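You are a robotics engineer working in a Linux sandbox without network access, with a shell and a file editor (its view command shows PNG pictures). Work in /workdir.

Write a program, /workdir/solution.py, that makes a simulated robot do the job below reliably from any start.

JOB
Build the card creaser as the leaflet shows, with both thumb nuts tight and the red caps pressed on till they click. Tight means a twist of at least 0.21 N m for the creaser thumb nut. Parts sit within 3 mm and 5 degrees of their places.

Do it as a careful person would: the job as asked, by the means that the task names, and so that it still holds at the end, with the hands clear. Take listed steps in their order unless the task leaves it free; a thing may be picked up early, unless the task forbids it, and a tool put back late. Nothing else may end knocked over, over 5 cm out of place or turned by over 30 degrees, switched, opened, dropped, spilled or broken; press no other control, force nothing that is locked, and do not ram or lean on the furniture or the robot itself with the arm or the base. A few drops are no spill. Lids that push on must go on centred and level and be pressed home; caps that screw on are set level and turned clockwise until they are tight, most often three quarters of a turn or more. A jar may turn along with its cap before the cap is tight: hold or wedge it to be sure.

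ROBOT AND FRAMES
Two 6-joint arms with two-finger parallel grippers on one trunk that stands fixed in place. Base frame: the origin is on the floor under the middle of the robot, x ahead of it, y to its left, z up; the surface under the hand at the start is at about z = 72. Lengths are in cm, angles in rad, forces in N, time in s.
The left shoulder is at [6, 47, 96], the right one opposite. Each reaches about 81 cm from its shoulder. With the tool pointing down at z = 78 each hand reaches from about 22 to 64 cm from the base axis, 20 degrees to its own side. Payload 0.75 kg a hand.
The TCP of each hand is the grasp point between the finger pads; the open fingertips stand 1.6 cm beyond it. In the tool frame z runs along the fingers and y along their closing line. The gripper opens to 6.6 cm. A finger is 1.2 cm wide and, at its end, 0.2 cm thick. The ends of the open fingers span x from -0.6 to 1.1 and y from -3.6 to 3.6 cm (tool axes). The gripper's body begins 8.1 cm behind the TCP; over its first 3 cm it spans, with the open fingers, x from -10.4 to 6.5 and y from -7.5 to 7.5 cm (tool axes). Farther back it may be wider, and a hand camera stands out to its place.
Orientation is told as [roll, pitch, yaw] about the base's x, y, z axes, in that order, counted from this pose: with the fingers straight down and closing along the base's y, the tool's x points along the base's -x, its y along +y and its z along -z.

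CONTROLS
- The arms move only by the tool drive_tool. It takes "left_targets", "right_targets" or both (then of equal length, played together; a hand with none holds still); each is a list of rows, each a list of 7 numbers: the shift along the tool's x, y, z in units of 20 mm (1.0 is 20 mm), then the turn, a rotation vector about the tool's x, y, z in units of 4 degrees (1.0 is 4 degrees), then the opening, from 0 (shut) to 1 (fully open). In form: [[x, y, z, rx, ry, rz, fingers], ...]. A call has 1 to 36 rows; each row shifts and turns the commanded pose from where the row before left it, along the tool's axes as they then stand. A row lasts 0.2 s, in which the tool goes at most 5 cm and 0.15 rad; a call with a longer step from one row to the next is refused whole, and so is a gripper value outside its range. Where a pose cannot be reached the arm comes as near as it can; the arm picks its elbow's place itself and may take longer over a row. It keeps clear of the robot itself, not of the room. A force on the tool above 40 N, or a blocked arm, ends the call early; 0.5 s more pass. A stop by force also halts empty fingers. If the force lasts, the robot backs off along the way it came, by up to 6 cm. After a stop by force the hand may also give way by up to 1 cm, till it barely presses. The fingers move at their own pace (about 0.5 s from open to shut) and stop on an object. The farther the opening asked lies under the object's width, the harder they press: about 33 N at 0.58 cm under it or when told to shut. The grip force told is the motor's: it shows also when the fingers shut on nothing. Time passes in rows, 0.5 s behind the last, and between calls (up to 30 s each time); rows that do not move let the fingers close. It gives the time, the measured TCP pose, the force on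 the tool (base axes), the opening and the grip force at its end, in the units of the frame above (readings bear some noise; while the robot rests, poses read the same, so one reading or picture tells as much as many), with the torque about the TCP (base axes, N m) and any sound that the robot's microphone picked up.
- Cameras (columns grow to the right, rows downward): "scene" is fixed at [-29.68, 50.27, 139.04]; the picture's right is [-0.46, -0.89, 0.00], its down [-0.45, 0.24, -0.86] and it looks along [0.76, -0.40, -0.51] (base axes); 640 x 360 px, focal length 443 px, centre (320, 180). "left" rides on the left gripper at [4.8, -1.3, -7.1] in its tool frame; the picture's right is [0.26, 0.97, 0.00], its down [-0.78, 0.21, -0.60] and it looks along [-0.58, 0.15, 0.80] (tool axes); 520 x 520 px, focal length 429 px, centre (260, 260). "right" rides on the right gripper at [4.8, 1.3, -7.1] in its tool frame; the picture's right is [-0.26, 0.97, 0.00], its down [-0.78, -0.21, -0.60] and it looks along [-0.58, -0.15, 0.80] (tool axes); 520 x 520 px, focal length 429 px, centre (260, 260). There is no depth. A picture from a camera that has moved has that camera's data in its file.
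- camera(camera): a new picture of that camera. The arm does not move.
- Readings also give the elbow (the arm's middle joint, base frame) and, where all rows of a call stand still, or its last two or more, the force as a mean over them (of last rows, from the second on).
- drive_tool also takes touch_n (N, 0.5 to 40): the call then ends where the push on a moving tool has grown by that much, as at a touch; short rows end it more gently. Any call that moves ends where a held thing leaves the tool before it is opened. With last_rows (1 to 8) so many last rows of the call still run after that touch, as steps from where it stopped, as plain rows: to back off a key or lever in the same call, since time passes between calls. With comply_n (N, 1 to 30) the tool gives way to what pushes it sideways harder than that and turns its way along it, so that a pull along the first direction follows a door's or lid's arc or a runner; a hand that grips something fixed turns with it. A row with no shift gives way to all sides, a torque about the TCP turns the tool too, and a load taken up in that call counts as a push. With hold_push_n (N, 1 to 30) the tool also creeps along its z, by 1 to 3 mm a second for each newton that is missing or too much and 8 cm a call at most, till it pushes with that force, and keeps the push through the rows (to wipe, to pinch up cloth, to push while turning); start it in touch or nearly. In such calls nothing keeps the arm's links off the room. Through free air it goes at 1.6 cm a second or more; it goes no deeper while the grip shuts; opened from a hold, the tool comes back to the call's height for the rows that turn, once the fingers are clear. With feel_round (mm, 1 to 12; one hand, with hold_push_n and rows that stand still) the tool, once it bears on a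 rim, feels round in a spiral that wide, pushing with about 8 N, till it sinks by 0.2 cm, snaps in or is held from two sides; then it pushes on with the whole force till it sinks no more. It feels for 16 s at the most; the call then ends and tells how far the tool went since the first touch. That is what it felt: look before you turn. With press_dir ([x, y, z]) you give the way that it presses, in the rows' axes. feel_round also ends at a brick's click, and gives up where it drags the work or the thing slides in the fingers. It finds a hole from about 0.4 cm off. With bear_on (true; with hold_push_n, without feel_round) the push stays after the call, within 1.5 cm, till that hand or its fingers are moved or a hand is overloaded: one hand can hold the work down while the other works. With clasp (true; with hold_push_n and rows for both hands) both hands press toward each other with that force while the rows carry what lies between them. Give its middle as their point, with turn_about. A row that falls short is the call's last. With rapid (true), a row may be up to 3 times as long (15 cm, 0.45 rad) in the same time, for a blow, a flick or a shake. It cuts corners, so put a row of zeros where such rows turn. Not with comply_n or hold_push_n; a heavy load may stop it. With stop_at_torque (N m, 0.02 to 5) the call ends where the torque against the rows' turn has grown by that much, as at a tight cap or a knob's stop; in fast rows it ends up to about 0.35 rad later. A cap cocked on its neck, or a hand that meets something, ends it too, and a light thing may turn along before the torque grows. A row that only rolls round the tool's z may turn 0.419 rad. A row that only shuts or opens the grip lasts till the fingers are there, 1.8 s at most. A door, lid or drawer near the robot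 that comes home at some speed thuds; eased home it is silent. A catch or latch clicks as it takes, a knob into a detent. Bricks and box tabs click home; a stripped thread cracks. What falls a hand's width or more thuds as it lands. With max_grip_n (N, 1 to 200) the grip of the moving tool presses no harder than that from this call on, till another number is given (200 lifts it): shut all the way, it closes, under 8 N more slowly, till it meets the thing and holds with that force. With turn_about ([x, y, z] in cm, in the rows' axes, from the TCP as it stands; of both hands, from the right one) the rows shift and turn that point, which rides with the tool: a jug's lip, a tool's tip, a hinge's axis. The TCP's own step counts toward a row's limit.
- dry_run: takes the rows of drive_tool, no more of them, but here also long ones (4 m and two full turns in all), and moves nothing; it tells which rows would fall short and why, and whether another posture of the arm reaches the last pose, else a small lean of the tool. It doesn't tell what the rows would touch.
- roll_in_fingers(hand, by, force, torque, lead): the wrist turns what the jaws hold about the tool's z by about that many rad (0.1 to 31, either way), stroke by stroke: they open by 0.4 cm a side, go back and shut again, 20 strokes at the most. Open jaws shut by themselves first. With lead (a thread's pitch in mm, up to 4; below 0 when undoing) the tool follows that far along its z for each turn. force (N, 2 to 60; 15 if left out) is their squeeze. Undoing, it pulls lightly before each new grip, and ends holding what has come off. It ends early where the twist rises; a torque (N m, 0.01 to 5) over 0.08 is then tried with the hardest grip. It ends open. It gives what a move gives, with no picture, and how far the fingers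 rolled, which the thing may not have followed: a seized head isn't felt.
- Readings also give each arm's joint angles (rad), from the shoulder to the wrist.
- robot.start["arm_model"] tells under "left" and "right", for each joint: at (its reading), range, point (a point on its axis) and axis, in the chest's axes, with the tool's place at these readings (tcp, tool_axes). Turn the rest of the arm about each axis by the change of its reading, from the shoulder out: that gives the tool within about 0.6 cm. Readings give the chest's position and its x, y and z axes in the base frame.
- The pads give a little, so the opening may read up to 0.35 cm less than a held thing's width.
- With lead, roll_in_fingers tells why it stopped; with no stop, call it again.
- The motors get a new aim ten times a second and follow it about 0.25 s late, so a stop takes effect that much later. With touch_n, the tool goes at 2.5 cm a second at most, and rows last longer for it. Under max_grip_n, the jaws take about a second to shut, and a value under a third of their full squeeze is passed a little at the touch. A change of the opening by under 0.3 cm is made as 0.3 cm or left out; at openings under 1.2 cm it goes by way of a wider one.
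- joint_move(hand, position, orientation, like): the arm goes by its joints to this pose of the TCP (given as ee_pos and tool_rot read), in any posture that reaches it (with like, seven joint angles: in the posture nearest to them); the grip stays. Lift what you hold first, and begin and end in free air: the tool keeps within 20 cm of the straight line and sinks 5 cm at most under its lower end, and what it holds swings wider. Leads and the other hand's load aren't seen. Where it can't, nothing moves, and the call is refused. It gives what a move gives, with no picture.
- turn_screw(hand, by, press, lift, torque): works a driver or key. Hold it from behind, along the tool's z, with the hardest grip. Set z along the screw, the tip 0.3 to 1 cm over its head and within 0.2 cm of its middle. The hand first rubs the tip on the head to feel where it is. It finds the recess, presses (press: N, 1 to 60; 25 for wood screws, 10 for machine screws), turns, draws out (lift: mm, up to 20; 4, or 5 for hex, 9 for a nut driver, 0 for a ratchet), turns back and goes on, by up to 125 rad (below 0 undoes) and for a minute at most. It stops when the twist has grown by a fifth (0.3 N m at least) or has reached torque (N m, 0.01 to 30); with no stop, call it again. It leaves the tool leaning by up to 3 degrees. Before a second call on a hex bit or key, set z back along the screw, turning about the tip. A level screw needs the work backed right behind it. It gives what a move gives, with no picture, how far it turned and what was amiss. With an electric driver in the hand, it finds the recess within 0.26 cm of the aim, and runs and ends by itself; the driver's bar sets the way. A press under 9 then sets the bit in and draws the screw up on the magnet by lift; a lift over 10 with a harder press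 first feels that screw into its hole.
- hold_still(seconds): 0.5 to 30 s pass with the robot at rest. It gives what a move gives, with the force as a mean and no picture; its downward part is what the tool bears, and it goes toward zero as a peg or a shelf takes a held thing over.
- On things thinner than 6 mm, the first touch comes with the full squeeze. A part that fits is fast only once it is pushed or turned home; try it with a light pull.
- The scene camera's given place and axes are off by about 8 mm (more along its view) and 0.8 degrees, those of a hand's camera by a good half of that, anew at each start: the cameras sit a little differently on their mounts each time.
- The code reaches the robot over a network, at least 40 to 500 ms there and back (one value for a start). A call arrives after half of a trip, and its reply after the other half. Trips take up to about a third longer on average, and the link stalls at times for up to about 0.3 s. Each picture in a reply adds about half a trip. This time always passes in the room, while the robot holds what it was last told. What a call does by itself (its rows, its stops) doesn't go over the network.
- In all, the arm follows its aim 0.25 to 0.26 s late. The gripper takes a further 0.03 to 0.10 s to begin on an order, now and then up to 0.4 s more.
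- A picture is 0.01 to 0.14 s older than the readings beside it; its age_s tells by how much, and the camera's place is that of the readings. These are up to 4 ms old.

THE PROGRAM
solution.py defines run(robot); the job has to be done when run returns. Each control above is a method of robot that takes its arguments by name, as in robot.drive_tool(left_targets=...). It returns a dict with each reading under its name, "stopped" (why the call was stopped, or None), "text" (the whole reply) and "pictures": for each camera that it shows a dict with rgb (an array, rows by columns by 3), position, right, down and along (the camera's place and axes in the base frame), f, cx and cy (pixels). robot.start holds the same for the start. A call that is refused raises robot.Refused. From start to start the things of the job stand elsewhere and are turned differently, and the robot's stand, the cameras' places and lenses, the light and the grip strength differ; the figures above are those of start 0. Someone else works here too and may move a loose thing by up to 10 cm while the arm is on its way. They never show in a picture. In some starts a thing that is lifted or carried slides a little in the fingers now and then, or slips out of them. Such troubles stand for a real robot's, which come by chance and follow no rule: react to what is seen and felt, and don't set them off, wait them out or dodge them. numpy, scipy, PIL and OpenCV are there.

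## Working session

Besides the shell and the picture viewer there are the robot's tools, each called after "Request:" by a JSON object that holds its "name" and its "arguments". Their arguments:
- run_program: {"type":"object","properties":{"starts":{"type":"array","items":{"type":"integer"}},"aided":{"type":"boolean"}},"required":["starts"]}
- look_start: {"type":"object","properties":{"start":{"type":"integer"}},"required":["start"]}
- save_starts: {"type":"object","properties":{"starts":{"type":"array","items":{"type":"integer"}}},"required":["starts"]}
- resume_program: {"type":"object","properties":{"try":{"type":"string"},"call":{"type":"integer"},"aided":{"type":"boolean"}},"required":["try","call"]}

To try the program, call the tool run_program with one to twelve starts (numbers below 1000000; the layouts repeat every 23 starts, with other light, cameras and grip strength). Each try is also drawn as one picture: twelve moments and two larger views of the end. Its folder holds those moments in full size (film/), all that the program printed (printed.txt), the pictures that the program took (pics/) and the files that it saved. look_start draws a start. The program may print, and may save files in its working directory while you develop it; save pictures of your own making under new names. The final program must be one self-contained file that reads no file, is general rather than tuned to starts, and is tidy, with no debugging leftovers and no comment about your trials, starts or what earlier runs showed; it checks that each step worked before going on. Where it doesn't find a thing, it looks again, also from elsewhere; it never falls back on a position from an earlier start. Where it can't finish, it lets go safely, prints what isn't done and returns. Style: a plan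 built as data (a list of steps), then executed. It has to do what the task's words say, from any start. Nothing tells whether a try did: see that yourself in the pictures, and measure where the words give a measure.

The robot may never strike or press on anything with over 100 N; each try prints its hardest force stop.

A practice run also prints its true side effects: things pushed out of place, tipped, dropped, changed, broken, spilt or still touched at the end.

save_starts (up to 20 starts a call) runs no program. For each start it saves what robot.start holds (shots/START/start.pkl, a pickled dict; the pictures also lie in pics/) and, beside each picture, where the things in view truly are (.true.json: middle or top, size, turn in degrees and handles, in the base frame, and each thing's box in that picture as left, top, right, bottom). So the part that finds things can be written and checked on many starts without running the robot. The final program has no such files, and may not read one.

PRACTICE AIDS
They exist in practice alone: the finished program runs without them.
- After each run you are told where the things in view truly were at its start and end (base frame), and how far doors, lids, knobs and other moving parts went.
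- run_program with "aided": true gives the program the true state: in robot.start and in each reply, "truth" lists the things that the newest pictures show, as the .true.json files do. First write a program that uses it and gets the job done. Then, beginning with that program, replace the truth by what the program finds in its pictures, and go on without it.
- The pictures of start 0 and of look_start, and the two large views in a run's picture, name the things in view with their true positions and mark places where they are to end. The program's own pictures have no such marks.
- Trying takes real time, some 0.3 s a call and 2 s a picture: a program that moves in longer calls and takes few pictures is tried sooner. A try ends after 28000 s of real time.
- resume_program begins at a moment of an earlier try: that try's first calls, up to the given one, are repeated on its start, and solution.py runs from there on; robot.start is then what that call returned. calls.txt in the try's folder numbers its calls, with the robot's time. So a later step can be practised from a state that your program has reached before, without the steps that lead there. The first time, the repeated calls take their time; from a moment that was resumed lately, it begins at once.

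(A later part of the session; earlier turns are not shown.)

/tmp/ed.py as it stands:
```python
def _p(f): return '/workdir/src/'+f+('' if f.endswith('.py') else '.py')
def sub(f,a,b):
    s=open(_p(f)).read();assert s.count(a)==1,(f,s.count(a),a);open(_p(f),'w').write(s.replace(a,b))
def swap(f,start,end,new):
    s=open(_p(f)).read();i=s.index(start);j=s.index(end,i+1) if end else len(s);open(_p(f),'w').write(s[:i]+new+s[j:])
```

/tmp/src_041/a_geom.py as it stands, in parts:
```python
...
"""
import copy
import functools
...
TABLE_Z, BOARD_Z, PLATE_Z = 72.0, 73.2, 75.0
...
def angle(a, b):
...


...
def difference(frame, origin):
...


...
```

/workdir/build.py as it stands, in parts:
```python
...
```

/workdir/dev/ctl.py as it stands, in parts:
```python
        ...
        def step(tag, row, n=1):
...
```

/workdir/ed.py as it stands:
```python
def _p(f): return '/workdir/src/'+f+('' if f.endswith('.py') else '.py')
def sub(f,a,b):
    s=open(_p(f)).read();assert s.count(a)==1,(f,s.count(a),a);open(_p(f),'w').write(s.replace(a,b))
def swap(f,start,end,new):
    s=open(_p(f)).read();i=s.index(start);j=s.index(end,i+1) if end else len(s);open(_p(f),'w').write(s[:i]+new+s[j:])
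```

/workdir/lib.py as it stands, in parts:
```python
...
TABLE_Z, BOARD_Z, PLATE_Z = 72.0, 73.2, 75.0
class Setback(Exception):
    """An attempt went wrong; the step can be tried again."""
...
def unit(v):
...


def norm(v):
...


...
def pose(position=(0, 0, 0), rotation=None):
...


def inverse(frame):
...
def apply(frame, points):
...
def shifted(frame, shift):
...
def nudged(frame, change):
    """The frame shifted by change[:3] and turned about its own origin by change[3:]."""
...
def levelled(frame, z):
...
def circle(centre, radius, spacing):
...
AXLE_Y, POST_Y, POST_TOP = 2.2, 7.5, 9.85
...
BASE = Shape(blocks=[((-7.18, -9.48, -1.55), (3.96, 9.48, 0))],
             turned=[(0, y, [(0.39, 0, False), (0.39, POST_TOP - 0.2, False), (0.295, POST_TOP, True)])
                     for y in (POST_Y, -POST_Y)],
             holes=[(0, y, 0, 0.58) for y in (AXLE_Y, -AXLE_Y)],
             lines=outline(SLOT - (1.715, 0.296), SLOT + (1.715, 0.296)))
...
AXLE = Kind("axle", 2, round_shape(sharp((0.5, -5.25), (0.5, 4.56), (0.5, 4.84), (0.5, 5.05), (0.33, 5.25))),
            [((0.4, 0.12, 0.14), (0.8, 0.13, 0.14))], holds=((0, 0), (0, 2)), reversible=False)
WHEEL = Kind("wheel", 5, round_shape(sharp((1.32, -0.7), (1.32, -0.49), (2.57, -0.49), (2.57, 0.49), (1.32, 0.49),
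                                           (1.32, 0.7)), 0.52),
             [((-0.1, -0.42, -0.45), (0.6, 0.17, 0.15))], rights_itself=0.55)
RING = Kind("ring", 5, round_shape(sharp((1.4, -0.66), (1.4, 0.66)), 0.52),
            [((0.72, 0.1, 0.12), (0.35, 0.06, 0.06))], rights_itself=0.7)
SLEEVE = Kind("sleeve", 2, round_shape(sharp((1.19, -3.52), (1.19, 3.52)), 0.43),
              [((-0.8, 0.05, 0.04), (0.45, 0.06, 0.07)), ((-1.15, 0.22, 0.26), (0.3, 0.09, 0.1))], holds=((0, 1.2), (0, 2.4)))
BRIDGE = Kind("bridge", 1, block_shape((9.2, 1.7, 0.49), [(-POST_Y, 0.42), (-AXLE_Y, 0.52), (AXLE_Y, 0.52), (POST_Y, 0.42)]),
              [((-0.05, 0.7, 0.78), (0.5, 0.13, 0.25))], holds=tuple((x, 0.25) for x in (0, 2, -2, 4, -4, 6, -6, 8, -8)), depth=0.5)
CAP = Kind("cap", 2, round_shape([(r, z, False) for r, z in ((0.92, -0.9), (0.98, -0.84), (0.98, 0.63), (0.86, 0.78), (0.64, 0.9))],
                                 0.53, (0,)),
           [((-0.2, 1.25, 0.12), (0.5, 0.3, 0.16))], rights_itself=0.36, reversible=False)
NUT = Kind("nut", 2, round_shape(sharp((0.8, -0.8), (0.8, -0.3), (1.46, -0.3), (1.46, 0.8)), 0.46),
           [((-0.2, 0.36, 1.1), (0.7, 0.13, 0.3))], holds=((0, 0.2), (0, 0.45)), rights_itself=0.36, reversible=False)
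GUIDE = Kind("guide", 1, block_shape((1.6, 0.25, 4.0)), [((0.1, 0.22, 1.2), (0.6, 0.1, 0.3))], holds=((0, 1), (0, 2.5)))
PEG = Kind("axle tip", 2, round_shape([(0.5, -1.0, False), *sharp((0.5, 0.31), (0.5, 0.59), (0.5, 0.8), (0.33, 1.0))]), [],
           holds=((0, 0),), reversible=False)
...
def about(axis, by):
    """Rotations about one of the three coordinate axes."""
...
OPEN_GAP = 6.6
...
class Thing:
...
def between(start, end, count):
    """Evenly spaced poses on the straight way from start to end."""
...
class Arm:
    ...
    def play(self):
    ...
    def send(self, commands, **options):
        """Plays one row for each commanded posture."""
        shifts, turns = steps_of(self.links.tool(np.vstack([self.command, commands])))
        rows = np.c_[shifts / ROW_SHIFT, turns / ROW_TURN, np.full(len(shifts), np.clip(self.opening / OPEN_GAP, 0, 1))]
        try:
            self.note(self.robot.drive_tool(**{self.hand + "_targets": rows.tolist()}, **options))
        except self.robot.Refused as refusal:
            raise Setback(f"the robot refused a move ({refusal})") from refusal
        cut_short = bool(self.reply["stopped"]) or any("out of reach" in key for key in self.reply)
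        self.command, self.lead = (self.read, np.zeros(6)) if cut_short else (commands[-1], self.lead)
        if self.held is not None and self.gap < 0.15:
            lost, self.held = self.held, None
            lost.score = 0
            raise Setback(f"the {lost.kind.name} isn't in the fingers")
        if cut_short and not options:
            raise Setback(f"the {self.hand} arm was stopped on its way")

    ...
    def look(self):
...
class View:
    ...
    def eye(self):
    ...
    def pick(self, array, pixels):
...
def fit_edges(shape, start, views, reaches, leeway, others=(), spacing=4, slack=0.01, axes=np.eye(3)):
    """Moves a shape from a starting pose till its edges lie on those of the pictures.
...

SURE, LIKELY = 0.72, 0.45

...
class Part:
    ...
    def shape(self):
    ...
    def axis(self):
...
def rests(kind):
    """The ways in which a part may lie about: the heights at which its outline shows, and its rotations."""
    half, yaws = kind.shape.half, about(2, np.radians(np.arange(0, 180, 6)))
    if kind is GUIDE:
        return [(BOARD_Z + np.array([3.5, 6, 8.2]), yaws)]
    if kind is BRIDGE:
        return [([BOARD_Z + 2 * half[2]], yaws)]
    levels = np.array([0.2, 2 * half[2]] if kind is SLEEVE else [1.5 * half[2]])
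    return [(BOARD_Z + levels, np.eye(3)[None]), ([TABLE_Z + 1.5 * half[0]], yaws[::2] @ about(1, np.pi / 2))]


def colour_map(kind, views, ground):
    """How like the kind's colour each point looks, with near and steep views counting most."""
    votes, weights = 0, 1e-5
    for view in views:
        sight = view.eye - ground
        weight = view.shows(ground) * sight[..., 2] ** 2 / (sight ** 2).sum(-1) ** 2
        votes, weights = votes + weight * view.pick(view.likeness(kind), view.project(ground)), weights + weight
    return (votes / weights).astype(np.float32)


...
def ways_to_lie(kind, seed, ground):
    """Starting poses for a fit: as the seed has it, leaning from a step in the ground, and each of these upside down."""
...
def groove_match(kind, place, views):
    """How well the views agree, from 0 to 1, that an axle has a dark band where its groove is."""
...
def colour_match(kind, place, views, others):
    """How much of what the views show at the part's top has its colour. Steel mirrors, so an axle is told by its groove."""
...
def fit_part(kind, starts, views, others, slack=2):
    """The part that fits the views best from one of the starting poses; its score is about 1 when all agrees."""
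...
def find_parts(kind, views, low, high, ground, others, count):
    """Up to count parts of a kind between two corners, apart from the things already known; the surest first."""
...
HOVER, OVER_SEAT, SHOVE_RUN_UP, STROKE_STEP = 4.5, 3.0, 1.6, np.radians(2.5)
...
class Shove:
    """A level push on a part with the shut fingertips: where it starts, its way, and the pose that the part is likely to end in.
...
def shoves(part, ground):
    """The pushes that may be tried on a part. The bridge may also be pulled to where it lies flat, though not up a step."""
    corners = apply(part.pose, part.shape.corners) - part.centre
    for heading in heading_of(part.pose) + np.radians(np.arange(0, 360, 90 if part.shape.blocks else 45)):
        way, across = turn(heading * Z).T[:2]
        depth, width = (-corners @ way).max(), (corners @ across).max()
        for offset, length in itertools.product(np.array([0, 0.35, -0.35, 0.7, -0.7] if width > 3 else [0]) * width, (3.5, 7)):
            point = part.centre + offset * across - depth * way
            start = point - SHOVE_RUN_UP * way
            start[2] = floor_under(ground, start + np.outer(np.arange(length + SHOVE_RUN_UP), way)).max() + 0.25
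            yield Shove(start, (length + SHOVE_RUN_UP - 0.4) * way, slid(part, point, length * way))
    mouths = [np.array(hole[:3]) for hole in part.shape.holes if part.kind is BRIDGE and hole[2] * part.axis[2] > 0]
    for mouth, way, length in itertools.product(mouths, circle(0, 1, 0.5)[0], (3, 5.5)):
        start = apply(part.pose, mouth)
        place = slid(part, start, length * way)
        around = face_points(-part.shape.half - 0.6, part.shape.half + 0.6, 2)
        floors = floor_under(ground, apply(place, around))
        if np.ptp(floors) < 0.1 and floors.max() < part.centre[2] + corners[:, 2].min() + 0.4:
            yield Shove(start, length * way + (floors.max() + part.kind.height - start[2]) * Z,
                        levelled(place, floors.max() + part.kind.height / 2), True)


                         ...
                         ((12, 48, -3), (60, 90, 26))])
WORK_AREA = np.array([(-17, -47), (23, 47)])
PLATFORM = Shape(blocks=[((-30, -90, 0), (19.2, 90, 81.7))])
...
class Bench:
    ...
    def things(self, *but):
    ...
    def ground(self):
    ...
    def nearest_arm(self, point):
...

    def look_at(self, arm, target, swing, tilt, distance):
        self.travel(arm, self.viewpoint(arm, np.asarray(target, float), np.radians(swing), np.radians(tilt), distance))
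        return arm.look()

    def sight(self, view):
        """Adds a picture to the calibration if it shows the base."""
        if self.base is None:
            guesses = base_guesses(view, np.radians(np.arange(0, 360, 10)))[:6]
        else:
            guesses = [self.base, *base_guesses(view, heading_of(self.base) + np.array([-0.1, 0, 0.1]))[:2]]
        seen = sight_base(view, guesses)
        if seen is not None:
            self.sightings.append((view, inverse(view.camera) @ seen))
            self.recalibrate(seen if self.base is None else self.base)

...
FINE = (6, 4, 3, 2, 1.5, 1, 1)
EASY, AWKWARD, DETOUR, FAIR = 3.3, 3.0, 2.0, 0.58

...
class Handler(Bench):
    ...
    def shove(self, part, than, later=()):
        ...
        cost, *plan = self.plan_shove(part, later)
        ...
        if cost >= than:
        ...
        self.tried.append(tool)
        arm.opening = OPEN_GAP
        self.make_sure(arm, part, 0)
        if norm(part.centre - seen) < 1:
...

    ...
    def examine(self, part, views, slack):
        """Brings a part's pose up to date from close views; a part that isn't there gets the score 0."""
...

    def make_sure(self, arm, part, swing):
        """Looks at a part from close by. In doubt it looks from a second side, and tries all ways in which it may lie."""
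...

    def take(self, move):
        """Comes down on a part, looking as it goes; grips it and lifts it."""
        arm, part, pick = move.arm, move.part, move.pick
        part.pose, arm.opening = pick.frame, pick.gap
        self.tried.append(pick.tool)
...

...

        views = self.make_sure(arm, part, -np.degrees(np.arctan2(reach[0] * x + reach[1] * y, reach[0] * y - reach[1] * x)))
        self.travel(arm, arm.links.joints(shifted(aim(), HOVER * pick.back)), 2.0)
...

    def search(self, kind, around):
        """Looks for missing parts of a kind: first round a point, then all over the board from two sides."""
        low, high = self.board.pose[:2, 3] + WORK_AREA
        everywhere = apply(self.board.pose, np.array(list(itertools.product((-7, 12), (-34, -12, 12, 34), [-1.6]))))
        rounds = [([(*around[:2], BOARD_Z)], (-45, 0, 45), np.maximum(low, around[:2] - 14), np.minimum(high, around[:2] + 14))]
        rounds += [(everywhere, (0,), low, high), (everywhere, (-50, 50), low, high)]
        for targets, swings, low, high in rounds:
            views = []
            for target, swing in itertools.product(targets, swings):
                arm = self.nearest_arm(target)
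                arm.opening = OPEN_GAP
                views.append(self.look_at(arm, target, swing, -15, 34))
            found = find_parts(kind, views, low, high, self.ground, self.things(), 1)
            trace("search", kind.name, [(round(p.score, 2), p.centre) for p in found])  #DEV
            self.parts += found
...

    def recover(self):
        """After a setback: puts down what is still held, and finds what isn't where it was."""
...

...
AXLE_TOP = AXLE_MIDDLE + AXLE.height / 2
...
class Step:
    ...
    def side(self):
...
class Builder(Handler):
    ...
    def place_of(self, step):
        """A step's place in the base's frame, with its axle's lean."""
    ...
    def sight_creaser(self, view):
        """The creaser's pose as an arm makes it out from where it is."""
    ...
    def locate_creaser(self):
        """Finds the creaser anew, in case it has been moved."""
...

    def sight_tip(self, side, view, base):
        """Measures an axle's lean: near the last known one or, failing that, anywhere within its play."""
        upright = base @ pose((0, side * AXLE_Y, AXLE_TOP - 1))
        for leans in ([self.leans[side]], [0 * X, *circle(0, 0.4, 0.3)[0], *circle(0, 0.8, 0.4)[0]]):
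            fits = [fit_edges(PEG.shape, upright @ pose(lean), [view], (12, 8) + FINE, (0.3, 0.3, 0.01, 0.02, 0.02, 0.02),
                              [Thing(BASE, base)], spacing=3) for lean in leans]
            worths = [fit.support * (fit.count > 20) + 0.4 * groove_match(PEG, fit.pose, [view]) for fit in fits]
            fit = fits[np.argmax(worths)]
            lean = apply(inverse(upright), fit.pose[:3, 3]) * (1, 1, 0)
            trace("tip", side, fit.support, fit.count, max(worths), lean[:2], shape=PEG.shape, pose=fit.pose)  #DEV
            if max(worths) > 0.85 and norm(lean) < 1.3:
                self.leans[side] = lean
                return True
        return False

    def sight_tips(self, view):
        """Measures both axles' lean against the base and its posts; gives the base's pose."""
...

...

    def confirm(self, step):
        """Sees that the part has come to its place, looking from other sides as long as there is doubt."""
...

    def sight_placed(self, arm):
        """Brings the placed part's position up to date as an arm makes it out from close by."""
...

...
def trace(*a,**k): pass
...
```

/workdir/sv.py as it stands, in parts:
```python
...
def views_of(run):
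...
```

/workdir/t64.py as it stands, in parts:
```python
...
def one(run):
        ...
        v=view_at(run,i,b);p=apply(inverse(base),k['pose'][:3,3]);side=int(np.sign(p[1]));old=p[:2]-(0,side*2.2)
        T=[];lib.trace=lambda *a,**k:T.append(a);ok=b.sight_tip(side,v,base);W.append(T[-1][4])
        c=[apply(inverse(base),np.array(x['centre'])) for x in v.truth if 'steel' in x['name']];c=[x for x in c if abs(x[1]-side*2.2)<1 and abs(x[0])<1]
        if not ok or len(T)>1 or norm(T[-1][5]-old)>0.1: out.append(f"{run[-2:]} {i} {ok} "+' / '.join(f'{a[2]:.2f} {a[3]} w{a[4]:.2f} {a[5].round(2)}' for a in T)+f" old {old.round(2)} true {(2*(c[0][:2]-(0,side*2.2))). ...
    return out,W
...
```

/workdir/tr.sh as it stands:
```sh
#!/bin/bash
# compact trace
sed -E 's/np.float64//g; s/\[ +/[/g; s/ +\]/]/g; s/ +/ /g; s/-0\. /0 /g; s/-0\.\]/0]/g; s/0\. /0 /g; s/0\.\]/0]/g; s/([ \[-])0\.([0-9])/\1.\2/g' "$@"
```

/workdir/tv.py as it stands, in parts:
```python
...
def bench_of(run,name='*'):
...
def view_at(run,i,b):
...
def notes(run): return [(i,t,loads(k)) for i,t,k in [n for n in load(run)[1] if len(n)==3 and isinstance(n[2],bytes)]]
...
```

```bash
cd /workdir && export OMP_NUM_THREADS=1 && cat > /tmp/e70.py <<'EOF'
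from ed import *
swap('p_build','    def sight_tip(self','    def sight_tips(','''    def sight_tip(self, side, view, base):
        """Measures an axle's lean: near the last known one or, failing that, anywhere within its play."""
        upright, best = base @ pose((0, side * AXLE_Y, AXLE_TOP - 1)), 0.62
        for starts in ([self.leans[side]], [0 * X, *circle(0, 0.4, 0.3)[0], *circle(0, 0.8, 0.4)[0]]):
            for start in starts if best < 0.85 else ():
                fit = fit_edges(PEG.shape, upright @ pose(start), [view], (12, 8) + FINE, (0.3, 0.3, 0.01, 0.02, 0.02, 0.02),
                                [Thing(BASE, base)], spacing=3)
                lean = apply(inverse(upright), fit.pose[:3, 3]) * (1, 1, 0)
                worth = fit.support + 0.4 * groove_match(PEG, fit.pose, [view])
                if worth > best and fit.support > 0.5 and fit.count > 20 and norm(lean) < 1.3:
                    best, self.leans[side] = worth, lean
                    seen = fit  #DEV
        if best > 0.62: trace("tip", side, seen.support, seen.count, best, self.leans[side][:2], shape=PEG.shape, pose=seen.pose)  #DEV
        return best > 0.62

''')
EOF
cd /tmp && python3 e70.py && cd /workdir && python3 build.py && sed -i 's/W.append(T\[-1\]\[4\])/W.append(T[-1][4] if T else 0)/; s/if not ok or len(T)>1 or norm/if not ok or norm/' t64.py && time python3 t64.py | cut -c1-150
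```

```text
58 281 True 0.60 140 w1.00 [-0.01  0.51] old [0.11 0.35] true [0.5 0.3]
58 325 True 0.66 136 w0.87 [-0.01  0.14] old [ 0.27 -0.01] true [ 0.4 -0.3]
58 598 True 0.61 135 w1.00 [ 0.08 -0.06] old [-0.02  0.05] true [ 0.5 -0.3]
58 694 True 0.64 83 w0.83 [-0.05 -0.09] old [ 0.1  -0.04] true [ 0.4 -0.3]
60 292 True 0.53 148 w0.93 [ 0.27 -0.54] old [-0.13  0.01] true [-1.  -0.1]
60 522 True 0.64 158 w1.04 [0.1  0.03] old [ 0.43 -0.41] true [-1.1  0.4]
60 593 True 0.60 161 w1.00 [ 0.03 -0.03] old [ 0.24 -0.3 ] true [-1.1  0.2]
60 687 True 0.63 82 w0.77 [-0.02  0.15] old [ 0.31 -0.59] true [-1.1  0.5]
60 701 True 0.58 82 w0.70 [0.33 0.25] old [0.03 0.12] true [-0.8  0.7]
62 266 True 0.58 131 w0.98 [-0.1   0.49] old [-0.07 -0.17] true [-0.7  0.3]
62 328 True 0.70 142 w0.76 [-0.24  0.27] old [-0.13  0.05] true [-0.3 -0.1]
63 459 True 0.65 161 w1.05 [ 0.06 -0.02] old [-0.05 -0.08] true [ 1.6 -0.7]
64 259 True 0.60 138 w1.00 [ 0.32 -0.4 ] old [0.05 0.  ] true [-1.  -0.5]
64 635 False  old [0.03 0.08] true [-1.3 -0.1]
65 520 True 0.58 152 w0.93 [-0.3  -0.33] old [-0.15 -0.16] true [ 0.4 -0.5]
66 417 True 0.68 143 w0.75 [-0.08  0.05] old [ 0.27 -0.06] true [-0.6  0.1]
67 456 True 0.65 157 w1.05 [-0.04 -0.15] old [-0.04  0.12] true [-0.  -0.2]
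68 421 True 0.61 141 w1.01 [ 0.37 -0.27] old [-0.07  0.67] true [ 0.5 -0.8]
68 1637 False  old [-0.13  0.23] true [ 0.1 -0.6]
68 1637 False  old [0.02 0.  ] true [ 0.  -0.6]
68 1643 False  old [0.01 0.02] true [ 0.  -0.6]
68 1643 False  old [0.02 0.  ] true [-0.  -0.6]
68 1649 False  old [0.01 0.02] true [ 0.1 -0.6]
68 1649 False  old [0.02 0.  ] true [-0.  -0.6]
68 1655 False  old [0.01 0.02] true [ 0.1 -0.6]
68 1655 False  old [0.02 0.  ] true [ 0.  -0.6]
68 1661 False  old [0.01 0.02] true [ 0.1 -0.6]
68 1661 False  old [0.02 0.  ] true [ 0.  -0.6]
68 1667 False  old [0.01 0.02] true [ 0.1 -0.5]
68 1667 False  old [0.02 0.  ] true [-0.  -0.5]
68 1673 False  old [0.01 0.02] true [ 0.1 -0.6]
68 1673 False  old [0.02 0.  ] true [-0.  -0.6]
69 371 True 0.63 147 w1.03 [ 0.41 -0.31] old [ 0.34 -0.13] true [ 0.4 -0.5]
69 468 True 0.79 148 w0.87 [ 0.36 -0.12] old [ 0.21 -0.07] true [ 0.6 -0.4]
69 555 True 0.65 147 w1.05 [-0.11 -0.03] old [0.04 0.25] true [ 0.1 -0.3]
69 673 True 0.72 155 w1.12 [0.04 0.09] old [ 0.2  -0.25] true [ 0.1 -0.2]
178 [0.    0.    0.902 0.996 1.04 ]
real	0m22.847s
user	0m43.474s
sys	0m0.338s
```

```bash
cd /workdir && export OMP_NUM_THREADS=1 && for r in 68 58 60 67; do echo $r; ./tr.sh runs/041_start$r/trace.txt | grep -B4 "== bridge" | grep " tip" | head -6 | cut -c1-110; done; python3 tv.py 041_start68 1637:3 >/dev/null
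```

```text
68
1479 3916s tip -1 .70 82 [.31 -.04]
1490 3940s tip 1 .55 83 [0 .02]
1490 3940s tip -1 .61 79 [-.02 .04]
1613 4232s tip 1 .54 83 [.01 .02]
1613 4232s tip -1 .66 77 [.02 0]
1637 4305s tip 1 .78 14 [.01 .02]
58
680 1626s tip -1 .61 83 [.12 -.08]
694 1652s tip 1 .48 77 [.01 .06]
694 1652s tip -1 .60 83 [.1 -.04]
60
701 1605s tip -1 .59 84 [.03 .12]
713 1626s tip 1 .58 77 [-.03 .09]
713 1626s tip -1 .56 84 [0 .01]
67
575 1291s tip 1 .67 79 [.09 -.01]
575 1291s tip -1 .69 83 [-.05 -.01]
```

View /workdir/v/a.png

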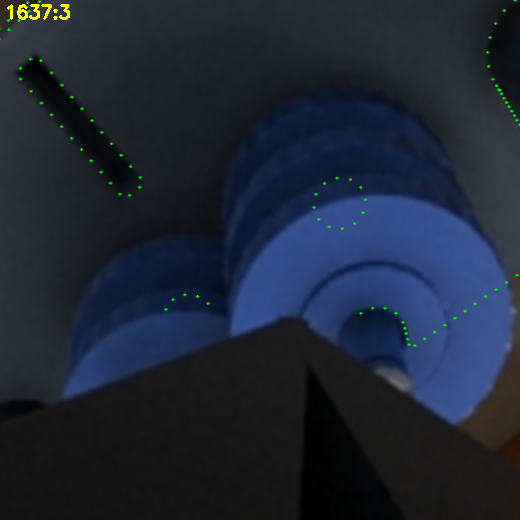

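```bash
cd /workdir && export OMP_NUM_THREADS=1 && sed -n 55,91p src/d_room.py; cat t52.py | head -30; python3 - <<'EOF'
from t52 import *
import json
for run in ['041_start69']:
    N=notes(run);b=bench_of(run,'stock')
    last={}
    for i,t,k in N[::6]:
        try: v=view_at(run,i,b)
        except Exception as e: continue
        for x in v.truth:
            if any(w in x['name'] for w in ('guide','base','rack','board','holder','tray','stand')):
                c=np.array(x['centre']).round(1)
                if x['name'] not in last or norm(c-last[x['name']])>0.3:
                    print(i,x['name'],c);last[x['name']]=c
EOF
./tr.sh runs/041_start65/trace.txt | grep -A2 " search" | cut -c1-130 | head -30
```

```text
def clearance(tools, balls, things, most=3.0):
    """For each tool pose, how far the balls stay from the table and the things; no more than most is told."""
    points = balls[:, :3] @ np.swapaxes(tools[:, :3, :3], 1, 2) + tools[:, None, :3, 3]
    room = np.minimum(points[..., 2] - TABLE_Z - balls[:, 3], most)
    radii, lowest, highest = np.broadcast_to(balls[:, 3], room.shape), points.min(1), points.max(1)
    for thing in things:
        corners = apply(thing.pose, thing.shape.corners)
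        low, high = corners.min(0) - most, corners.max(0) + most
        rows = np.flatnonzero(((highest > low) & (lowest < high)).all(1))
        row, ball = np.nonzero(((points[rows] > low) & (points[rows] < high)).all(-1))
        near = rows[row], ball
        room[near] = np.minimum(room[near], thing.shape.distance(apply(inverse(thing.pose), points[near])) - radii[near])
    return room.min(1)


def facing(heading, tilt):
    """Tool rotations with the fingers tilted from straight down toward a heading, and closing level across it."""
    return about(2, heading) @ about(1, np.negative(tilt)) @ FINGERS_DOWN


def free_path(links, start, goal, balls, things):
    """The lowest smooth arc between two postures that stays clear, or None."""
    ends = links.tool(np.array([start, goal]))
    count = int(np.clip(2 * norm(difference(*ends) * (1, 1, 1, 8, 8, 8)), 20, 90))
    t, end_room = np.linspace(0, 1, count)[:, None], clearance(ends, balls, things)
    blend = np.hstack([(1 - t) ** 3, 3 * t * (1 - t) ** 2, 3 * t * t * (1 - t), t ** 3])
    detours = [[0 * Z] + [by * way for by in (5, 11, 18, 27) for way in (Z, -end[:3, 2])] for end in ends]
    detours = sorted(itertools.product(*detours), key=lambda lifts: norm(lifts[0]) + norm(lifts[1]))
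    for margin, lifts in itertools.product((2.6, 1.2, 0.5), detours):
        vias = links.joints(shifted(ends, np.array(lifts)), least_bend=links.LOW[2])
        path = blend @ np.array([start, *np.clip(vias, links.LOW, links.HIGH), goal])
        tools = links.tool(path)
        way = np.r_[0, np.cumsum(np.linalg.norm(np.diff(tools[:, :3, 3], axis=0), axis=1))]
        near_ends = np.minimum(end_room[0] + 0.07 * margin * way, end_room[1] + 0.07 * margin * (way[-1] - way)) - 0.3
        if (clearance(tools, balls, things) > np.minimum(near_ends, margin)).all():
            return path
    return None
"""held fits offline: chain from the pick's in_hand; compare with truth slide"""
from tv import *
import lib
def cases(run):
    b=bench_of(run,'stock');N=notes(run);L,_=load(run);first=True;out=[]
    kinds={tuple(k.shape.half):k for k in (AXLE,GUIDE,*LOOSE_KINDS)}
    for i,t,k in N:
        if t=='examine': first=True
        if t=='held':
            v=view_at(run,i,b);kind=kinds[tuple(k["shape"].half)]
            if first: ih=inverse(v.tool)@k['start']
            out.append((i,kind,v,ih,first,inverse(v.tool)@k['pose']));first=False
    return b,out
NAMES={'axle':'axle','guide':'guide','ring':'ring','wheel':'wheel','sleeve':'sleeve','bridge':'bridge','nut':'nut','cap':'cap'}
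def truth_in_hand(v,kind,p):
    c=[np.array(x['centre']) for x in v.truth or [] if kind.name in x['name']]
    c=[x for x in c if norm(x-p)<4]
    return min(c,key=lambda x:norm(x-p)) if c else None
if __name__=='__main__':
  want=sys.argv[1].split(',')
  for run in sys.argv[2:]:
    b,C=cases(run)
    for i,kind,v,ih,first,old in C:
        if kind.name not in want: continue
        arm=v.arm;arm.held=Part(kind,v.tool@ih);arm.in_hand=ih if first else last;arm.gap=v.gap
        b.parts=[arm.held];tr=[];lib.trace=lambda *a,**k:tr.append(a)
        try: b.measure_held(arm,v)
        except Setback as e: print(e)
        last=arm.in_hand;t=truth_in_hand(v,kind,(v.tool@ih)[:3,3])
        print(run[-2:],i,kind.name,'%.2f %d'%tr[0][2:4],'new',difference(last,ih).round(2),'old',difference(old,ih)[[0,2,4]].round(2),'vs truth',None if t is None else (arm.held.centre-t).round(1))
86 feed guide [ 56.  -39.   77.8]
157 feed guide [ 55.7 -39.1  77.8]
585 1517s search ring []
613 1582s search ring [((0.71), array([48.51, -46.02, 74.43]))]
613 1582s == ring of layer 5 2.15 right 48.32 1
617 1601s examine ring .00 [.06 .15 .05 .52 0 -.03]
--
629 1629s search ring [((0.64), array([57.27, -38.07, 74.6]))]
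629 1629s == ring of layer 5 3.88 right 13.07 10
632 1648s examine ring .00 [-.11 .05 0 -.01 .78 0]
--
644 1675s search ring [((0.67), array([46.45, -49.83, 73.46]))]
644 1675s == ring of layer 5 3.65 right 30.43 10
647 1690s examine ring .00 [-.07 .06 .02 0 .02 -.03]
--
659 1717s search ring [((0.67), array([57.2 , -38.77, 74.62]))]
659 1717s == ring of layer 5 4.07 right 6.12 10
662 1731s examine ring .68 [.2 0 .01 0 .12 0]
--
677 1763s search ring [((0.65), array([46.57, -46.96, 73.67]))]
677 1763s == ring of layer 5 3.95 right 33.82 10
680 1780s examine ring .11 [-.25 -.06 .02 0 .07 -.06]
--
692 1807s search ring [((0.67), array([57.22, -39.22, 74.59]))]
692 1807s == ring of layer 5 4.47 right 25.69 10
695 1823s examine ring .65 [.19 -.05 .01 0 .12 0]
--
710 1856s search ring []
737 1915s search ring [((0.7), array([48.47, -46.02, 74.54]))]
737 1915s == ring of layer 5 2.56 right 48.20 1
741 1936s examine ring .46 [-.6 .35 -.01 -.24 0 0]
```

```bash
cd /workdir && export OMP_NUM_THREADS=1 && python3 tv.py 041_start65 662:2 741:2 585 583 >/dev/null; grep -n "def part_balls" -A12 src/d_room.py; grep -n "truly\|went" runs/041_start69/printed.txt | head -3; ls runs/041_start69 | head
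```

```text
47:def part_balls(kind, in_hand):
48-    """Points on the outside of a held part, as balls in the tool frame."""
49-    points = face_points(-kind.shape.half, kind.shape.half, 0.8)
50-    if kind.shape.turned:
51-        points[:, :2] *= np.minimum(kind.width / 2 / np.maximum(np.linalg.norm(points[:, :2], axis=1, keepdims=True), 1e-6), 1)
52-    return np.c_[apply(in_hand, points), np.zeros(len(points))]
53-
54-
55-def clearance(tools, balls, things, most=3.0):
56-    """For each tool pose, how far the balls stay from the table and the things; no more than most is told."""
57-    points = balls[:, :3] @ np.swapaxes(tools[:, :3, :3], 1, 2) + tools[:, None, :3, 3]
58-    room = np.minimum(points[..., 2] - TABLE_Z - balls[:, 3], most)
59-    radii, lowest, highest = np.broadcast_to(balls[:, 3], room.shape), points.min(1), points.max(1)
calls.txt
ck_0_124.pkl
ck_10_555.pkl
ck_11_638.pkl
ck_12_673.pkl
ck_13_717.pkl
ck_14_752.pkl
ck_15_828.pkl
ck_1_157.pkl
ck_2_192.pkl
```

View /workdir/v/a.png

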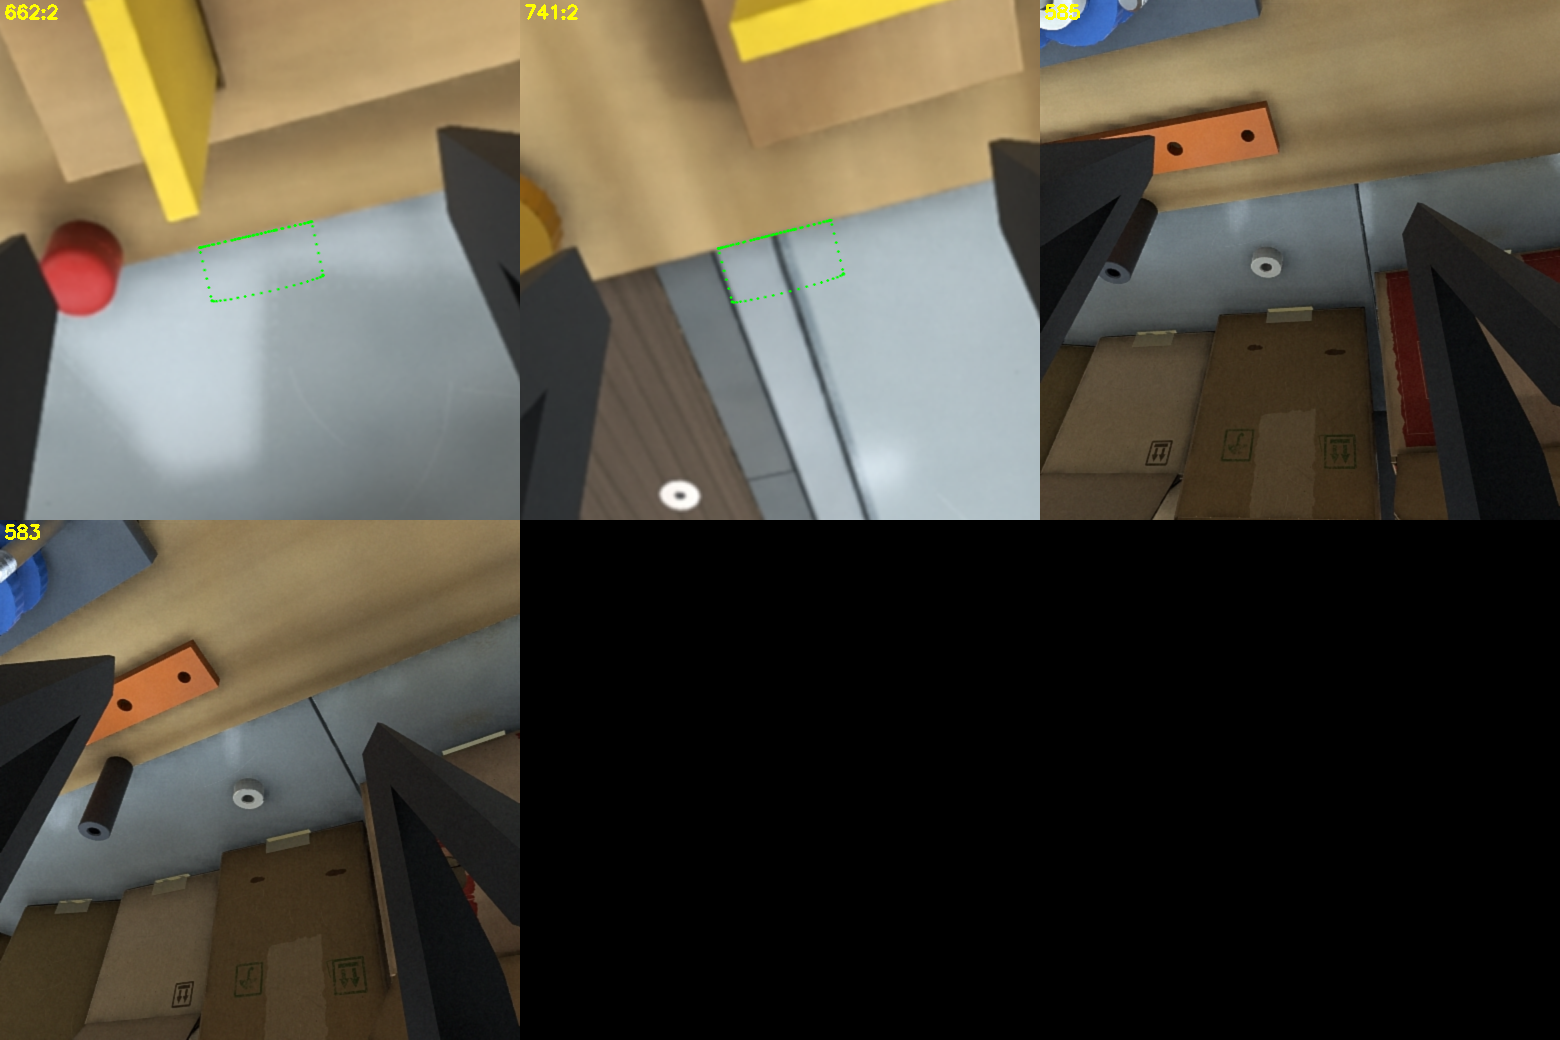

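```bash
cd /workdir && export OMP_NUM_THREADS=1 && cat > /tmp/e71.py <<'EOF'
from ed import *
sub('p_build','fit.support > 0.5 and fit.count > 20 and norm','fit.support > 0.45 and fit.count > 20 and norm')
# fingers out of the picture
sub('m_bench','''    def look_at(self, arm, target, swing, tilt, distance):
''','''    def look_at(self, arm, target, swing, tilt, distance, opening=OPEN_GAP):
        if arm.held is None:
            arm.opening = opening
''')
sub('e_arm','''            lost, self.held = self.held, None
            lost.score = 0
''','''            lost, self.held = self.held, None
            lost.score, self.opening = 0, min(lost.kind.width + 0.8, OPEN_GAP)
''')
swap('n_handle','    def make_sure(','    def take(','''    def rethink(self, part, views):
        """The best fit to close views among all ways in which a part may lie at its spot."""
        starts = [part.pose] + [start for _, rotations in rests(part.kind) for rotation in rotations[::3]
                                for start in ways_to_lie(part.kind, pose(part.centre, rotation), self.ground)]
        found = fit_part(part.kind, starts, views, self.things(part))
        trace("rethink", found.score, difference(found.pose, part.pose), shape=part.shape, pose=found.pose)  #DEV
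        return found

    def make_sure(self, arm, part, swing, opening=OPEN_GAP):
        """Looks at a part from close by and, in doubt, from a second side."""
        views = [self.look_at(arm, part.centre, swing, 0, 21, opening)]
        self.examine(part, views, 0.01)
        if part.score < FAIR or part.kind in (CAP, NUT):
            views.append(self.look_at(arm, part.centre, swing - np.copysign(70, swing), 10, 21, opening))
            found = self.rethink(part, views)
            if angle(found.axis, part.axis) > 0.15 or norm(found.centre - part.centre) > 0.3:
                part.pose = found.pose
        return views

''')
sub('n_handle','part.pose, arm.opening = pick.frame, pick.gap','part.pose = pick.frame')
sub('n_handle','reach[0] * y - reach[1] * x)))','reach[0] * y - reach[1] * x)), pick.gap)')
sub('n_handle','''        arm.opening = OPEN_GAP
        self.make_sure(arm, part, 0)''','''        self.make_sure(arm, part, 0)''')
swap('n_handle','    def search(','    def recover(','''    def search(self, kind, around):
        """Looks for a missing part: first round a point, then all over the board from several sides. A doubtful find gets a closer look."""
        low, high = self.board.pose[:2, 3] + SEARCH_AREA
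        everywhere = apply(self.board.pose, np.array(list(itertools.product((-7, 14), (-34, -12, 12, 34), [-1.6]))))
        rounds = [([(*around[:2], BOARD_Z)], (-45, 0, 45), np.maximum(low, around[:2] - 14), np.minimum(high, around[:2] + 14))]
        rounds += [(everywhere, (0,), low, high), (everywhere, (-50, 50), low, high)]
        for targets, swings, low, high in rounds:
            for part in find_parts(kind, self.views_of(targets, swings, -15, 34), low, high, self.ground, self.things(), 2):
                trace("search", kind.name, part.score, part.centre, part.axis)  #DEV
                if part.score > CERTAIN or (part := self.rethink(part, self.views_of([part.centre], (-40, 40), 5, 21))).score > FAIR:
                    return self.parts.append(part)
            trace("search", kind.name, "none")  #DEV

''')
sub('n_handle','EASY, AWKWARD, DETOUR, FAIR = 3.3, 3.0, 2.0, 0.58','EASY, AWKWARD, DETOUR = 3.3, 3.0, 2.0')
sub('h_find','SURE, LIKELY = 0.72, 0.45','CERTAIN, SURE, FAIR, LIKELY = 0.8, 0.72, 0.58, 0.45')
sub('m_bench','WORK_AREA = np.array([(-17, -47), (23, 47)])','WORK_AREA, SEARCH_AREA = np.array([(-17, -47), (23, 47)]), np.array([(-22, -49), (29, 49)])')
sub('m_bench','''    def sight(self, view):''','''    def views_of(self, targets, swings, tilt, distance):
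        """Pictures of each target from each side that the nearest arm can get to."""
        views = []
        for target, swing in itertools.product(targets, swings):
            with contextlib.suppress(Setback):
                views.append(self.look_at(self.nearest_arm(target), target, swing, tilt, distance))
        return views

    def sight(self, view):''')
sub('a_geom','import copy','import contextlib\nimport copy')
EOF
cd /tmp && python3 e71.py && cd /workdir && python3 build.py && head -20 src/a_geom.py && for r in runs/041_*; do ./tr.sh $r/trace.txt | grep " rethink" | awk '{printf "%s ", $4}'; done; echo;  for r in runs/041_*; do ./tr.sh $r/trace.txt | grep " examine" | awk '{print $4, $5}'; done | python3 -c "
import sys,collections,numpy as np
d=collections.defaultdict(list)
for l in sys.stdin:
    k,v=l.split();d[k].append(float(v))
for k,v in d.items(): print(k,len(v),np.percentile(v,[5,10,25,50,75]).round(2))"
```

```text
"""Builds the card creaser: finds each part with the hand cameras, grips it, and fits it as the leaflet shows.

Lengths are in cm and angles in rad. Poses are 4x4 matrices in the robot's base frame.
"""
import contextlib
import copy
import functools
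import itertools
from dataclasses import dataclass, field, replace

import cv2
import numpy as np
from scipy.linalg import block_diag
from scipy.spatial.transform import Rotation

X, Y, Z = np.eye(3)
HANDS = ("left", "right")
TABLE_Z, BOARD_Z, PLATE_Z = 72.0, 73.2, 75.0


.87 .82 .95 .85 .77 .87 .97 .91 .88 .92 .98 .71 .86 .85 1.00 .97 .80 .84 .83 .99 .99 .87 .87 1.00 1.00 .86 .78 .89 .88 .96 .94 .44 .84 .83 .83 .98 .81 .78 .94 .87 .86 .97 .98 .76 .80 .90 .82 .82 .87 .92 .90 .89 
axle 46 [0.71 0.73 0.77 0.8  0.82]
ring 178 [0.27 0.69 0.82 0.88 0.93]
wheel 123 [0.62 0.64 0.7  0.75 0.79]
sleeve 46 [0.69 0.74 0.78 0.86 0.92]
bridge 22 [0.88 0.91 0.96 0.99 1.02]
nut 54 [0.68 0.73 0.75 0.82 0.85]
cap 41 [0.75 0.78 0.91 0.95 0.98]
guide 14 [0.62 0.65 0.7  0.8  0.86]
```

```bash
cd /workdir && export OMP_NUM_THREADS=1 && cat > /tmp/e72.py <<'EOF'
from ed import *
sub('h_find','''    votes, weights = 0, 1e-5
    for view in views:
        sight = view.eye - ground''','''    votes, weights = np.zeros(ground.shape[:-1]), 1e-5
    for view in views:
        sight = view.eye - ground''')
swap('h_find','''    if kind is GUIDE:
        return [(BOARD_Z + np.array([3.5''','def colour_map','''    on_side = [TABLE_Z + 1.5 * half[0]], yaws[::2] @ about(1, np.pi / 2)
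    if kind is GUIDE:
        return [(BOARD_Z + np.array([3.5, 6, 8.2]), yaws)]
    if kind is AXLE:
        return [([BOARD_Z + half[0]], yaws @ about(1, np.pi / 2)), on_side]
    if kind is BRIDGE:
        return [([BOARD_Z + 2 * half[2]], yaws), ([BOARD_Z + half[1]], yaws @ about(0, np.pi / 2))]
    return [(BOARD_Z + np.array([0.2, 2 * half[2]] if kind is SLEEVE else [1.5 * half[2]]), np.eye(3)[None]), on_side]


''')
sub('i_plan','''    """The pushes that may be tried on a part. The bridge may also be pulled to where it lies flat, though not up a step."""
    corners = apply(part.pose, part.shape.corners) - part.centre
''','''    """The pushes that may be tried on a part.

    The bridge may also be pulled to where it lies flat, though not up a step; standing on its edge, it is laid over.
    """
    corners = apply(part.pose, part.shape.corners) - part.centre
    if part.kind is BRIDGE and abs(part.axis[2]) < 0.4:
        for way in np.outer((1, -1), unit(part.axis * (1, 1, 0))):
            place = nudged(part.pose, np.r_[2.2 * way - 1.2 * Z, np.pi / 2 * np.cross(Z, way)])
            yield Shove(part.centre + 0.9 * Z - (SHOVE_RUN_UP + 0.5) * way, (SHOVE_RUN_UP + 2.5) * way, place)
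        return
''')
# confirm
swap('p_build','    def confirm(','    def sight_placed(','''    def confirm(self, step, least=0.55):
        """Sees that the part has come to its place, looking from other sides as long as there is doubt."""
        part, self.placed, middle = self.placed, None, apply(self.creaser.pose, step.place[:3, 3])
        part.pose, part.score = self.creaser.pose @ step.place, 0
        for swing in (None, 0, 70, -70, 35):
            view = self.busy_arm.look() if swing is None else self.look_at(self.nearest_arm(middle), middle, swing, 15, 22)
            base = self.sight_creaser(view)
            if swing is not None and base.support < 0.45:
                self.locate_creaser()
                base = self.sight_creaser(view)
            place, others = base.pose @ self.place_of(step), [Thing(self.creaser.shape, base.pose)]
            fits = [fit_edges(part.shape, shifted(place, height * Z), [view], (12, 8) + FINE, (0.2, 0.2, 0.3, 0.05, 0.05, 0.05), others, 3)
                    for height in {0, step.proud}]
            fit = max(fits, key=lambda fit: fit.support)
            miss, colour = difference(fit.pose, place), colour_match(part.kind, fit.pose, [view], others)
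            trace("check", fit.support, fit.count, fit.level, colour, miss, shape=part.shape, pose=fit.pose)  #DEV
            if fit.support > least + 10 / (fit.count + 1) - 0.05 and fit.level > 0.3 and colour > 0.1 and norm(miss[:2]) < 0.5:
                part.pose, part.score = self.creaser.pose @ inverse(base.pose) @ fit.pose, fit.support
                if -0.3 < miss[2] < step.proud + 0.3:
                    break
        else:
            raise Setback(f"the {step.kind.name} hasn't come to its place")
        if base.support > 0.6 and base.count > 130:
            self.creaser.pose = levelled(between(self.creaser.pose, base.pose, 3)[1], PLATE_Z)
        if step.kind in (AXLE, WHEEL, RING):
            self.sight_tip(step.side, view, base.pose)
        elif step.kind is BRIDGE:
            self.leans = dict.fromkeys(self.leans, 0 * X)
        self.placed = part

''')
EOF
cd /tmp && python3 e72.py && cd /workdir && python3 build.py && for r in runs/041_*; do ./tr.sh $r/trace.txt | grep -E " (check|==)" | awk -v r=${r: -2} '$3=="=="{n=$4" "$5} $3=="check"{print r,$1,n,$4,$5,$6,$7,$8,$9,$10}'; done > /tmp/checks.txt; wc -l /tmp/checks.txt; awk '$5<0.62 || $6<70 || $7<0.35 || $8<0.15' /tmp/checks.txt | head -70
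```

```text
275 /tmp/checks.txt
58 184 ring of .99 27 .68 .89 [-.01 .01 .04
58 188 ring of .88 56 .85 .87 [-.01 -.01 .02
58 415 ring of .95 14 .85 .81 [-.12 -.03 -.01
58 419 ring of .85 47 .81 .78 [-.14 -.02 -.01
58 640 left sleeve .00 0 .00 .00 [0 0 0
58 674 right sleeve .53 108 .45 .53 [-.05 .04 -.19
58 1148 left cap .84 69 .81 .69 [-.01 -.03 .11
59 122 left axle .73 138 .00 1.00 [-.03 -.04 -.03
59 125 left axle .05 126 .00 1.00 [.02 -.07 0
59 128 left axle .22 128 .14 1.00 [-.06 -.01 .02
59 132 left axle .04 129 .00 1.00 [-.03 -.02 0
60 172 ring of .99 19 .70 .92 [.01 -.07 0
60 176 ring of .82 50 .84 .95 [.03 -.05 .03
60 684 right sleeve .59 112 .35 .79 [-.1 .08 .03
60 1192 left cap .80 68 .53 .76 [.04 -.04 .12
60 1206 left cap .77 68 .64 .69 [.06 -.08 .14
60 1236 right cap .89 47 .57 .74 [.09 .07 -.33
60 1239 right cap .94 45 .83 .69 [-.02 -.02 .14
60 1258 right cap .85 68 .82 .74 [-.03 -.09 .1
61 174 ring of .93 54 .20 .92 [-.01 -.04 -.04
61 177 ring of .89 52 .86 .91 [.02 -.02 -.03
61 205 wheel of .91 29 .82 .80 [.02 -.04 -.07
61 300 ring of .93 60 .74 .91 [-.08 .07 -.03
61 327 wheel of .89 46 .84 .93 [.02 -.07 -.04
61 476 ring of .00 0 .00 .00 [0 0 0
61 480 ring of .95 65 .91 .80 [-.02 .11 -.04
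61 1193 left cap .82 64 .70 .80 [-.04 -.05 .14
61 1209 left cap .80 64 .67 .77 [-.05 -.05 .04
61 1258 right cap .85 64 .72 .68 [.01 .06 .18
61 1277 right cap .86 64 .73 .67 [-.03 .02 .09
62 403 ring of .99 31 .89 .89 [-.05 0 0
62 607 right sleeve .07 106 .06 .16 [-.03 0 -.02
62 611 right sleeve .18 103 .18 .07 [.11 .22 -.06
62 614 right sleeve .10 88 .14 .04 [-.24 .42 -.09
62 618 right sleeve .05 43 .01 .00 [.39 -.14 -.05
62 1189 left cap .96 63 .90 .56 [-.09 -.07 .2
62 1203 left cap .82 62 .68 .69 [-.05 -.09 0
62 1237 right cap .97 34 .94 .67 [.05 .01 .15
62 1241 right cap .97 25 .83 .57 [.01 .06 .2
62 1244 right cap .96 32 .84 .56 [-.02 -.03 .25
62 1248 right cap .97 32 .86 .69 [.1 .08 .18
63 179 ring of .98 53 .58 .85 [0 -.04 -.05
63 239 ring of .86 67 .71 .87 [.07 -.04 -.05
63 270 wheel of .99 11 .92 .00 [.01 -.04 .06
63 302 ring of .00 0 .00 .00 [0 0 0
63 377 ring of .92 22 .84 .83 [-.12 .01 -.05
63 411 wheel of .75 69 .75 .68 [0 -.01 -.08
63 1001 left cap .83 65 .63 .79 [-.05 -.02 .13
63 1016 left cap .86 69 .71 .77 [-.07 -.04 .03
63 1047 right cap .92 68 .81 .77 [-.04 0 .14
63 1064 right cap .83 69 .77 .76 [-.06 -.01 .04
64 591 left sleeve .00 0 .00 .00 [0 0 0
64 1120 left cap .89 64 .86 .75 [.05 -.02 .23
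64 1139 left cap .85 64 .85 .75 [.03 .01 .11
64 1177 right cap .98 43 .94 .68 [-.05 0 .22
64 1179 right cap .97 41 .93 .71 [-.04 .01 .18
65 238 wheel of .93 23 .84 .85 [.01 -.01 0
65 270 ring of .00 0 .00 .00 [0 0 0
65 304 wheel of .92 27 .87 .74 [-.01 .02 -.01
65 375 ring of .87 63 .70 .86 [-.17 -.11 .03
65 467 wheel of .79 66 .77 .94 [-.09 -.01 .01
65 562 wheel of .75 69 .73 .63 [-.02 -.06 .01
66 265 ring of .83 44 .54 .90 [-.04 .01 .08
66 344 ring of .98 6 .75 .00 [0 -.01 .01
66 383 wheel of .00 0 .00 .00 [0 0 0
66 485 ring of .91 45 .88 .89 [.08 -.01 .04
66 559 wheel of .79 59 .75 .59 [-.19 .02 -.02
66 591 ring of .92 41 .94 .80 [.07 -.02 -.01
66 674 left sleeve .00 0 .00 .00 [0 0 0
66 1065 left nut .22 144 .14 .25 [-.03 .43 .13
```

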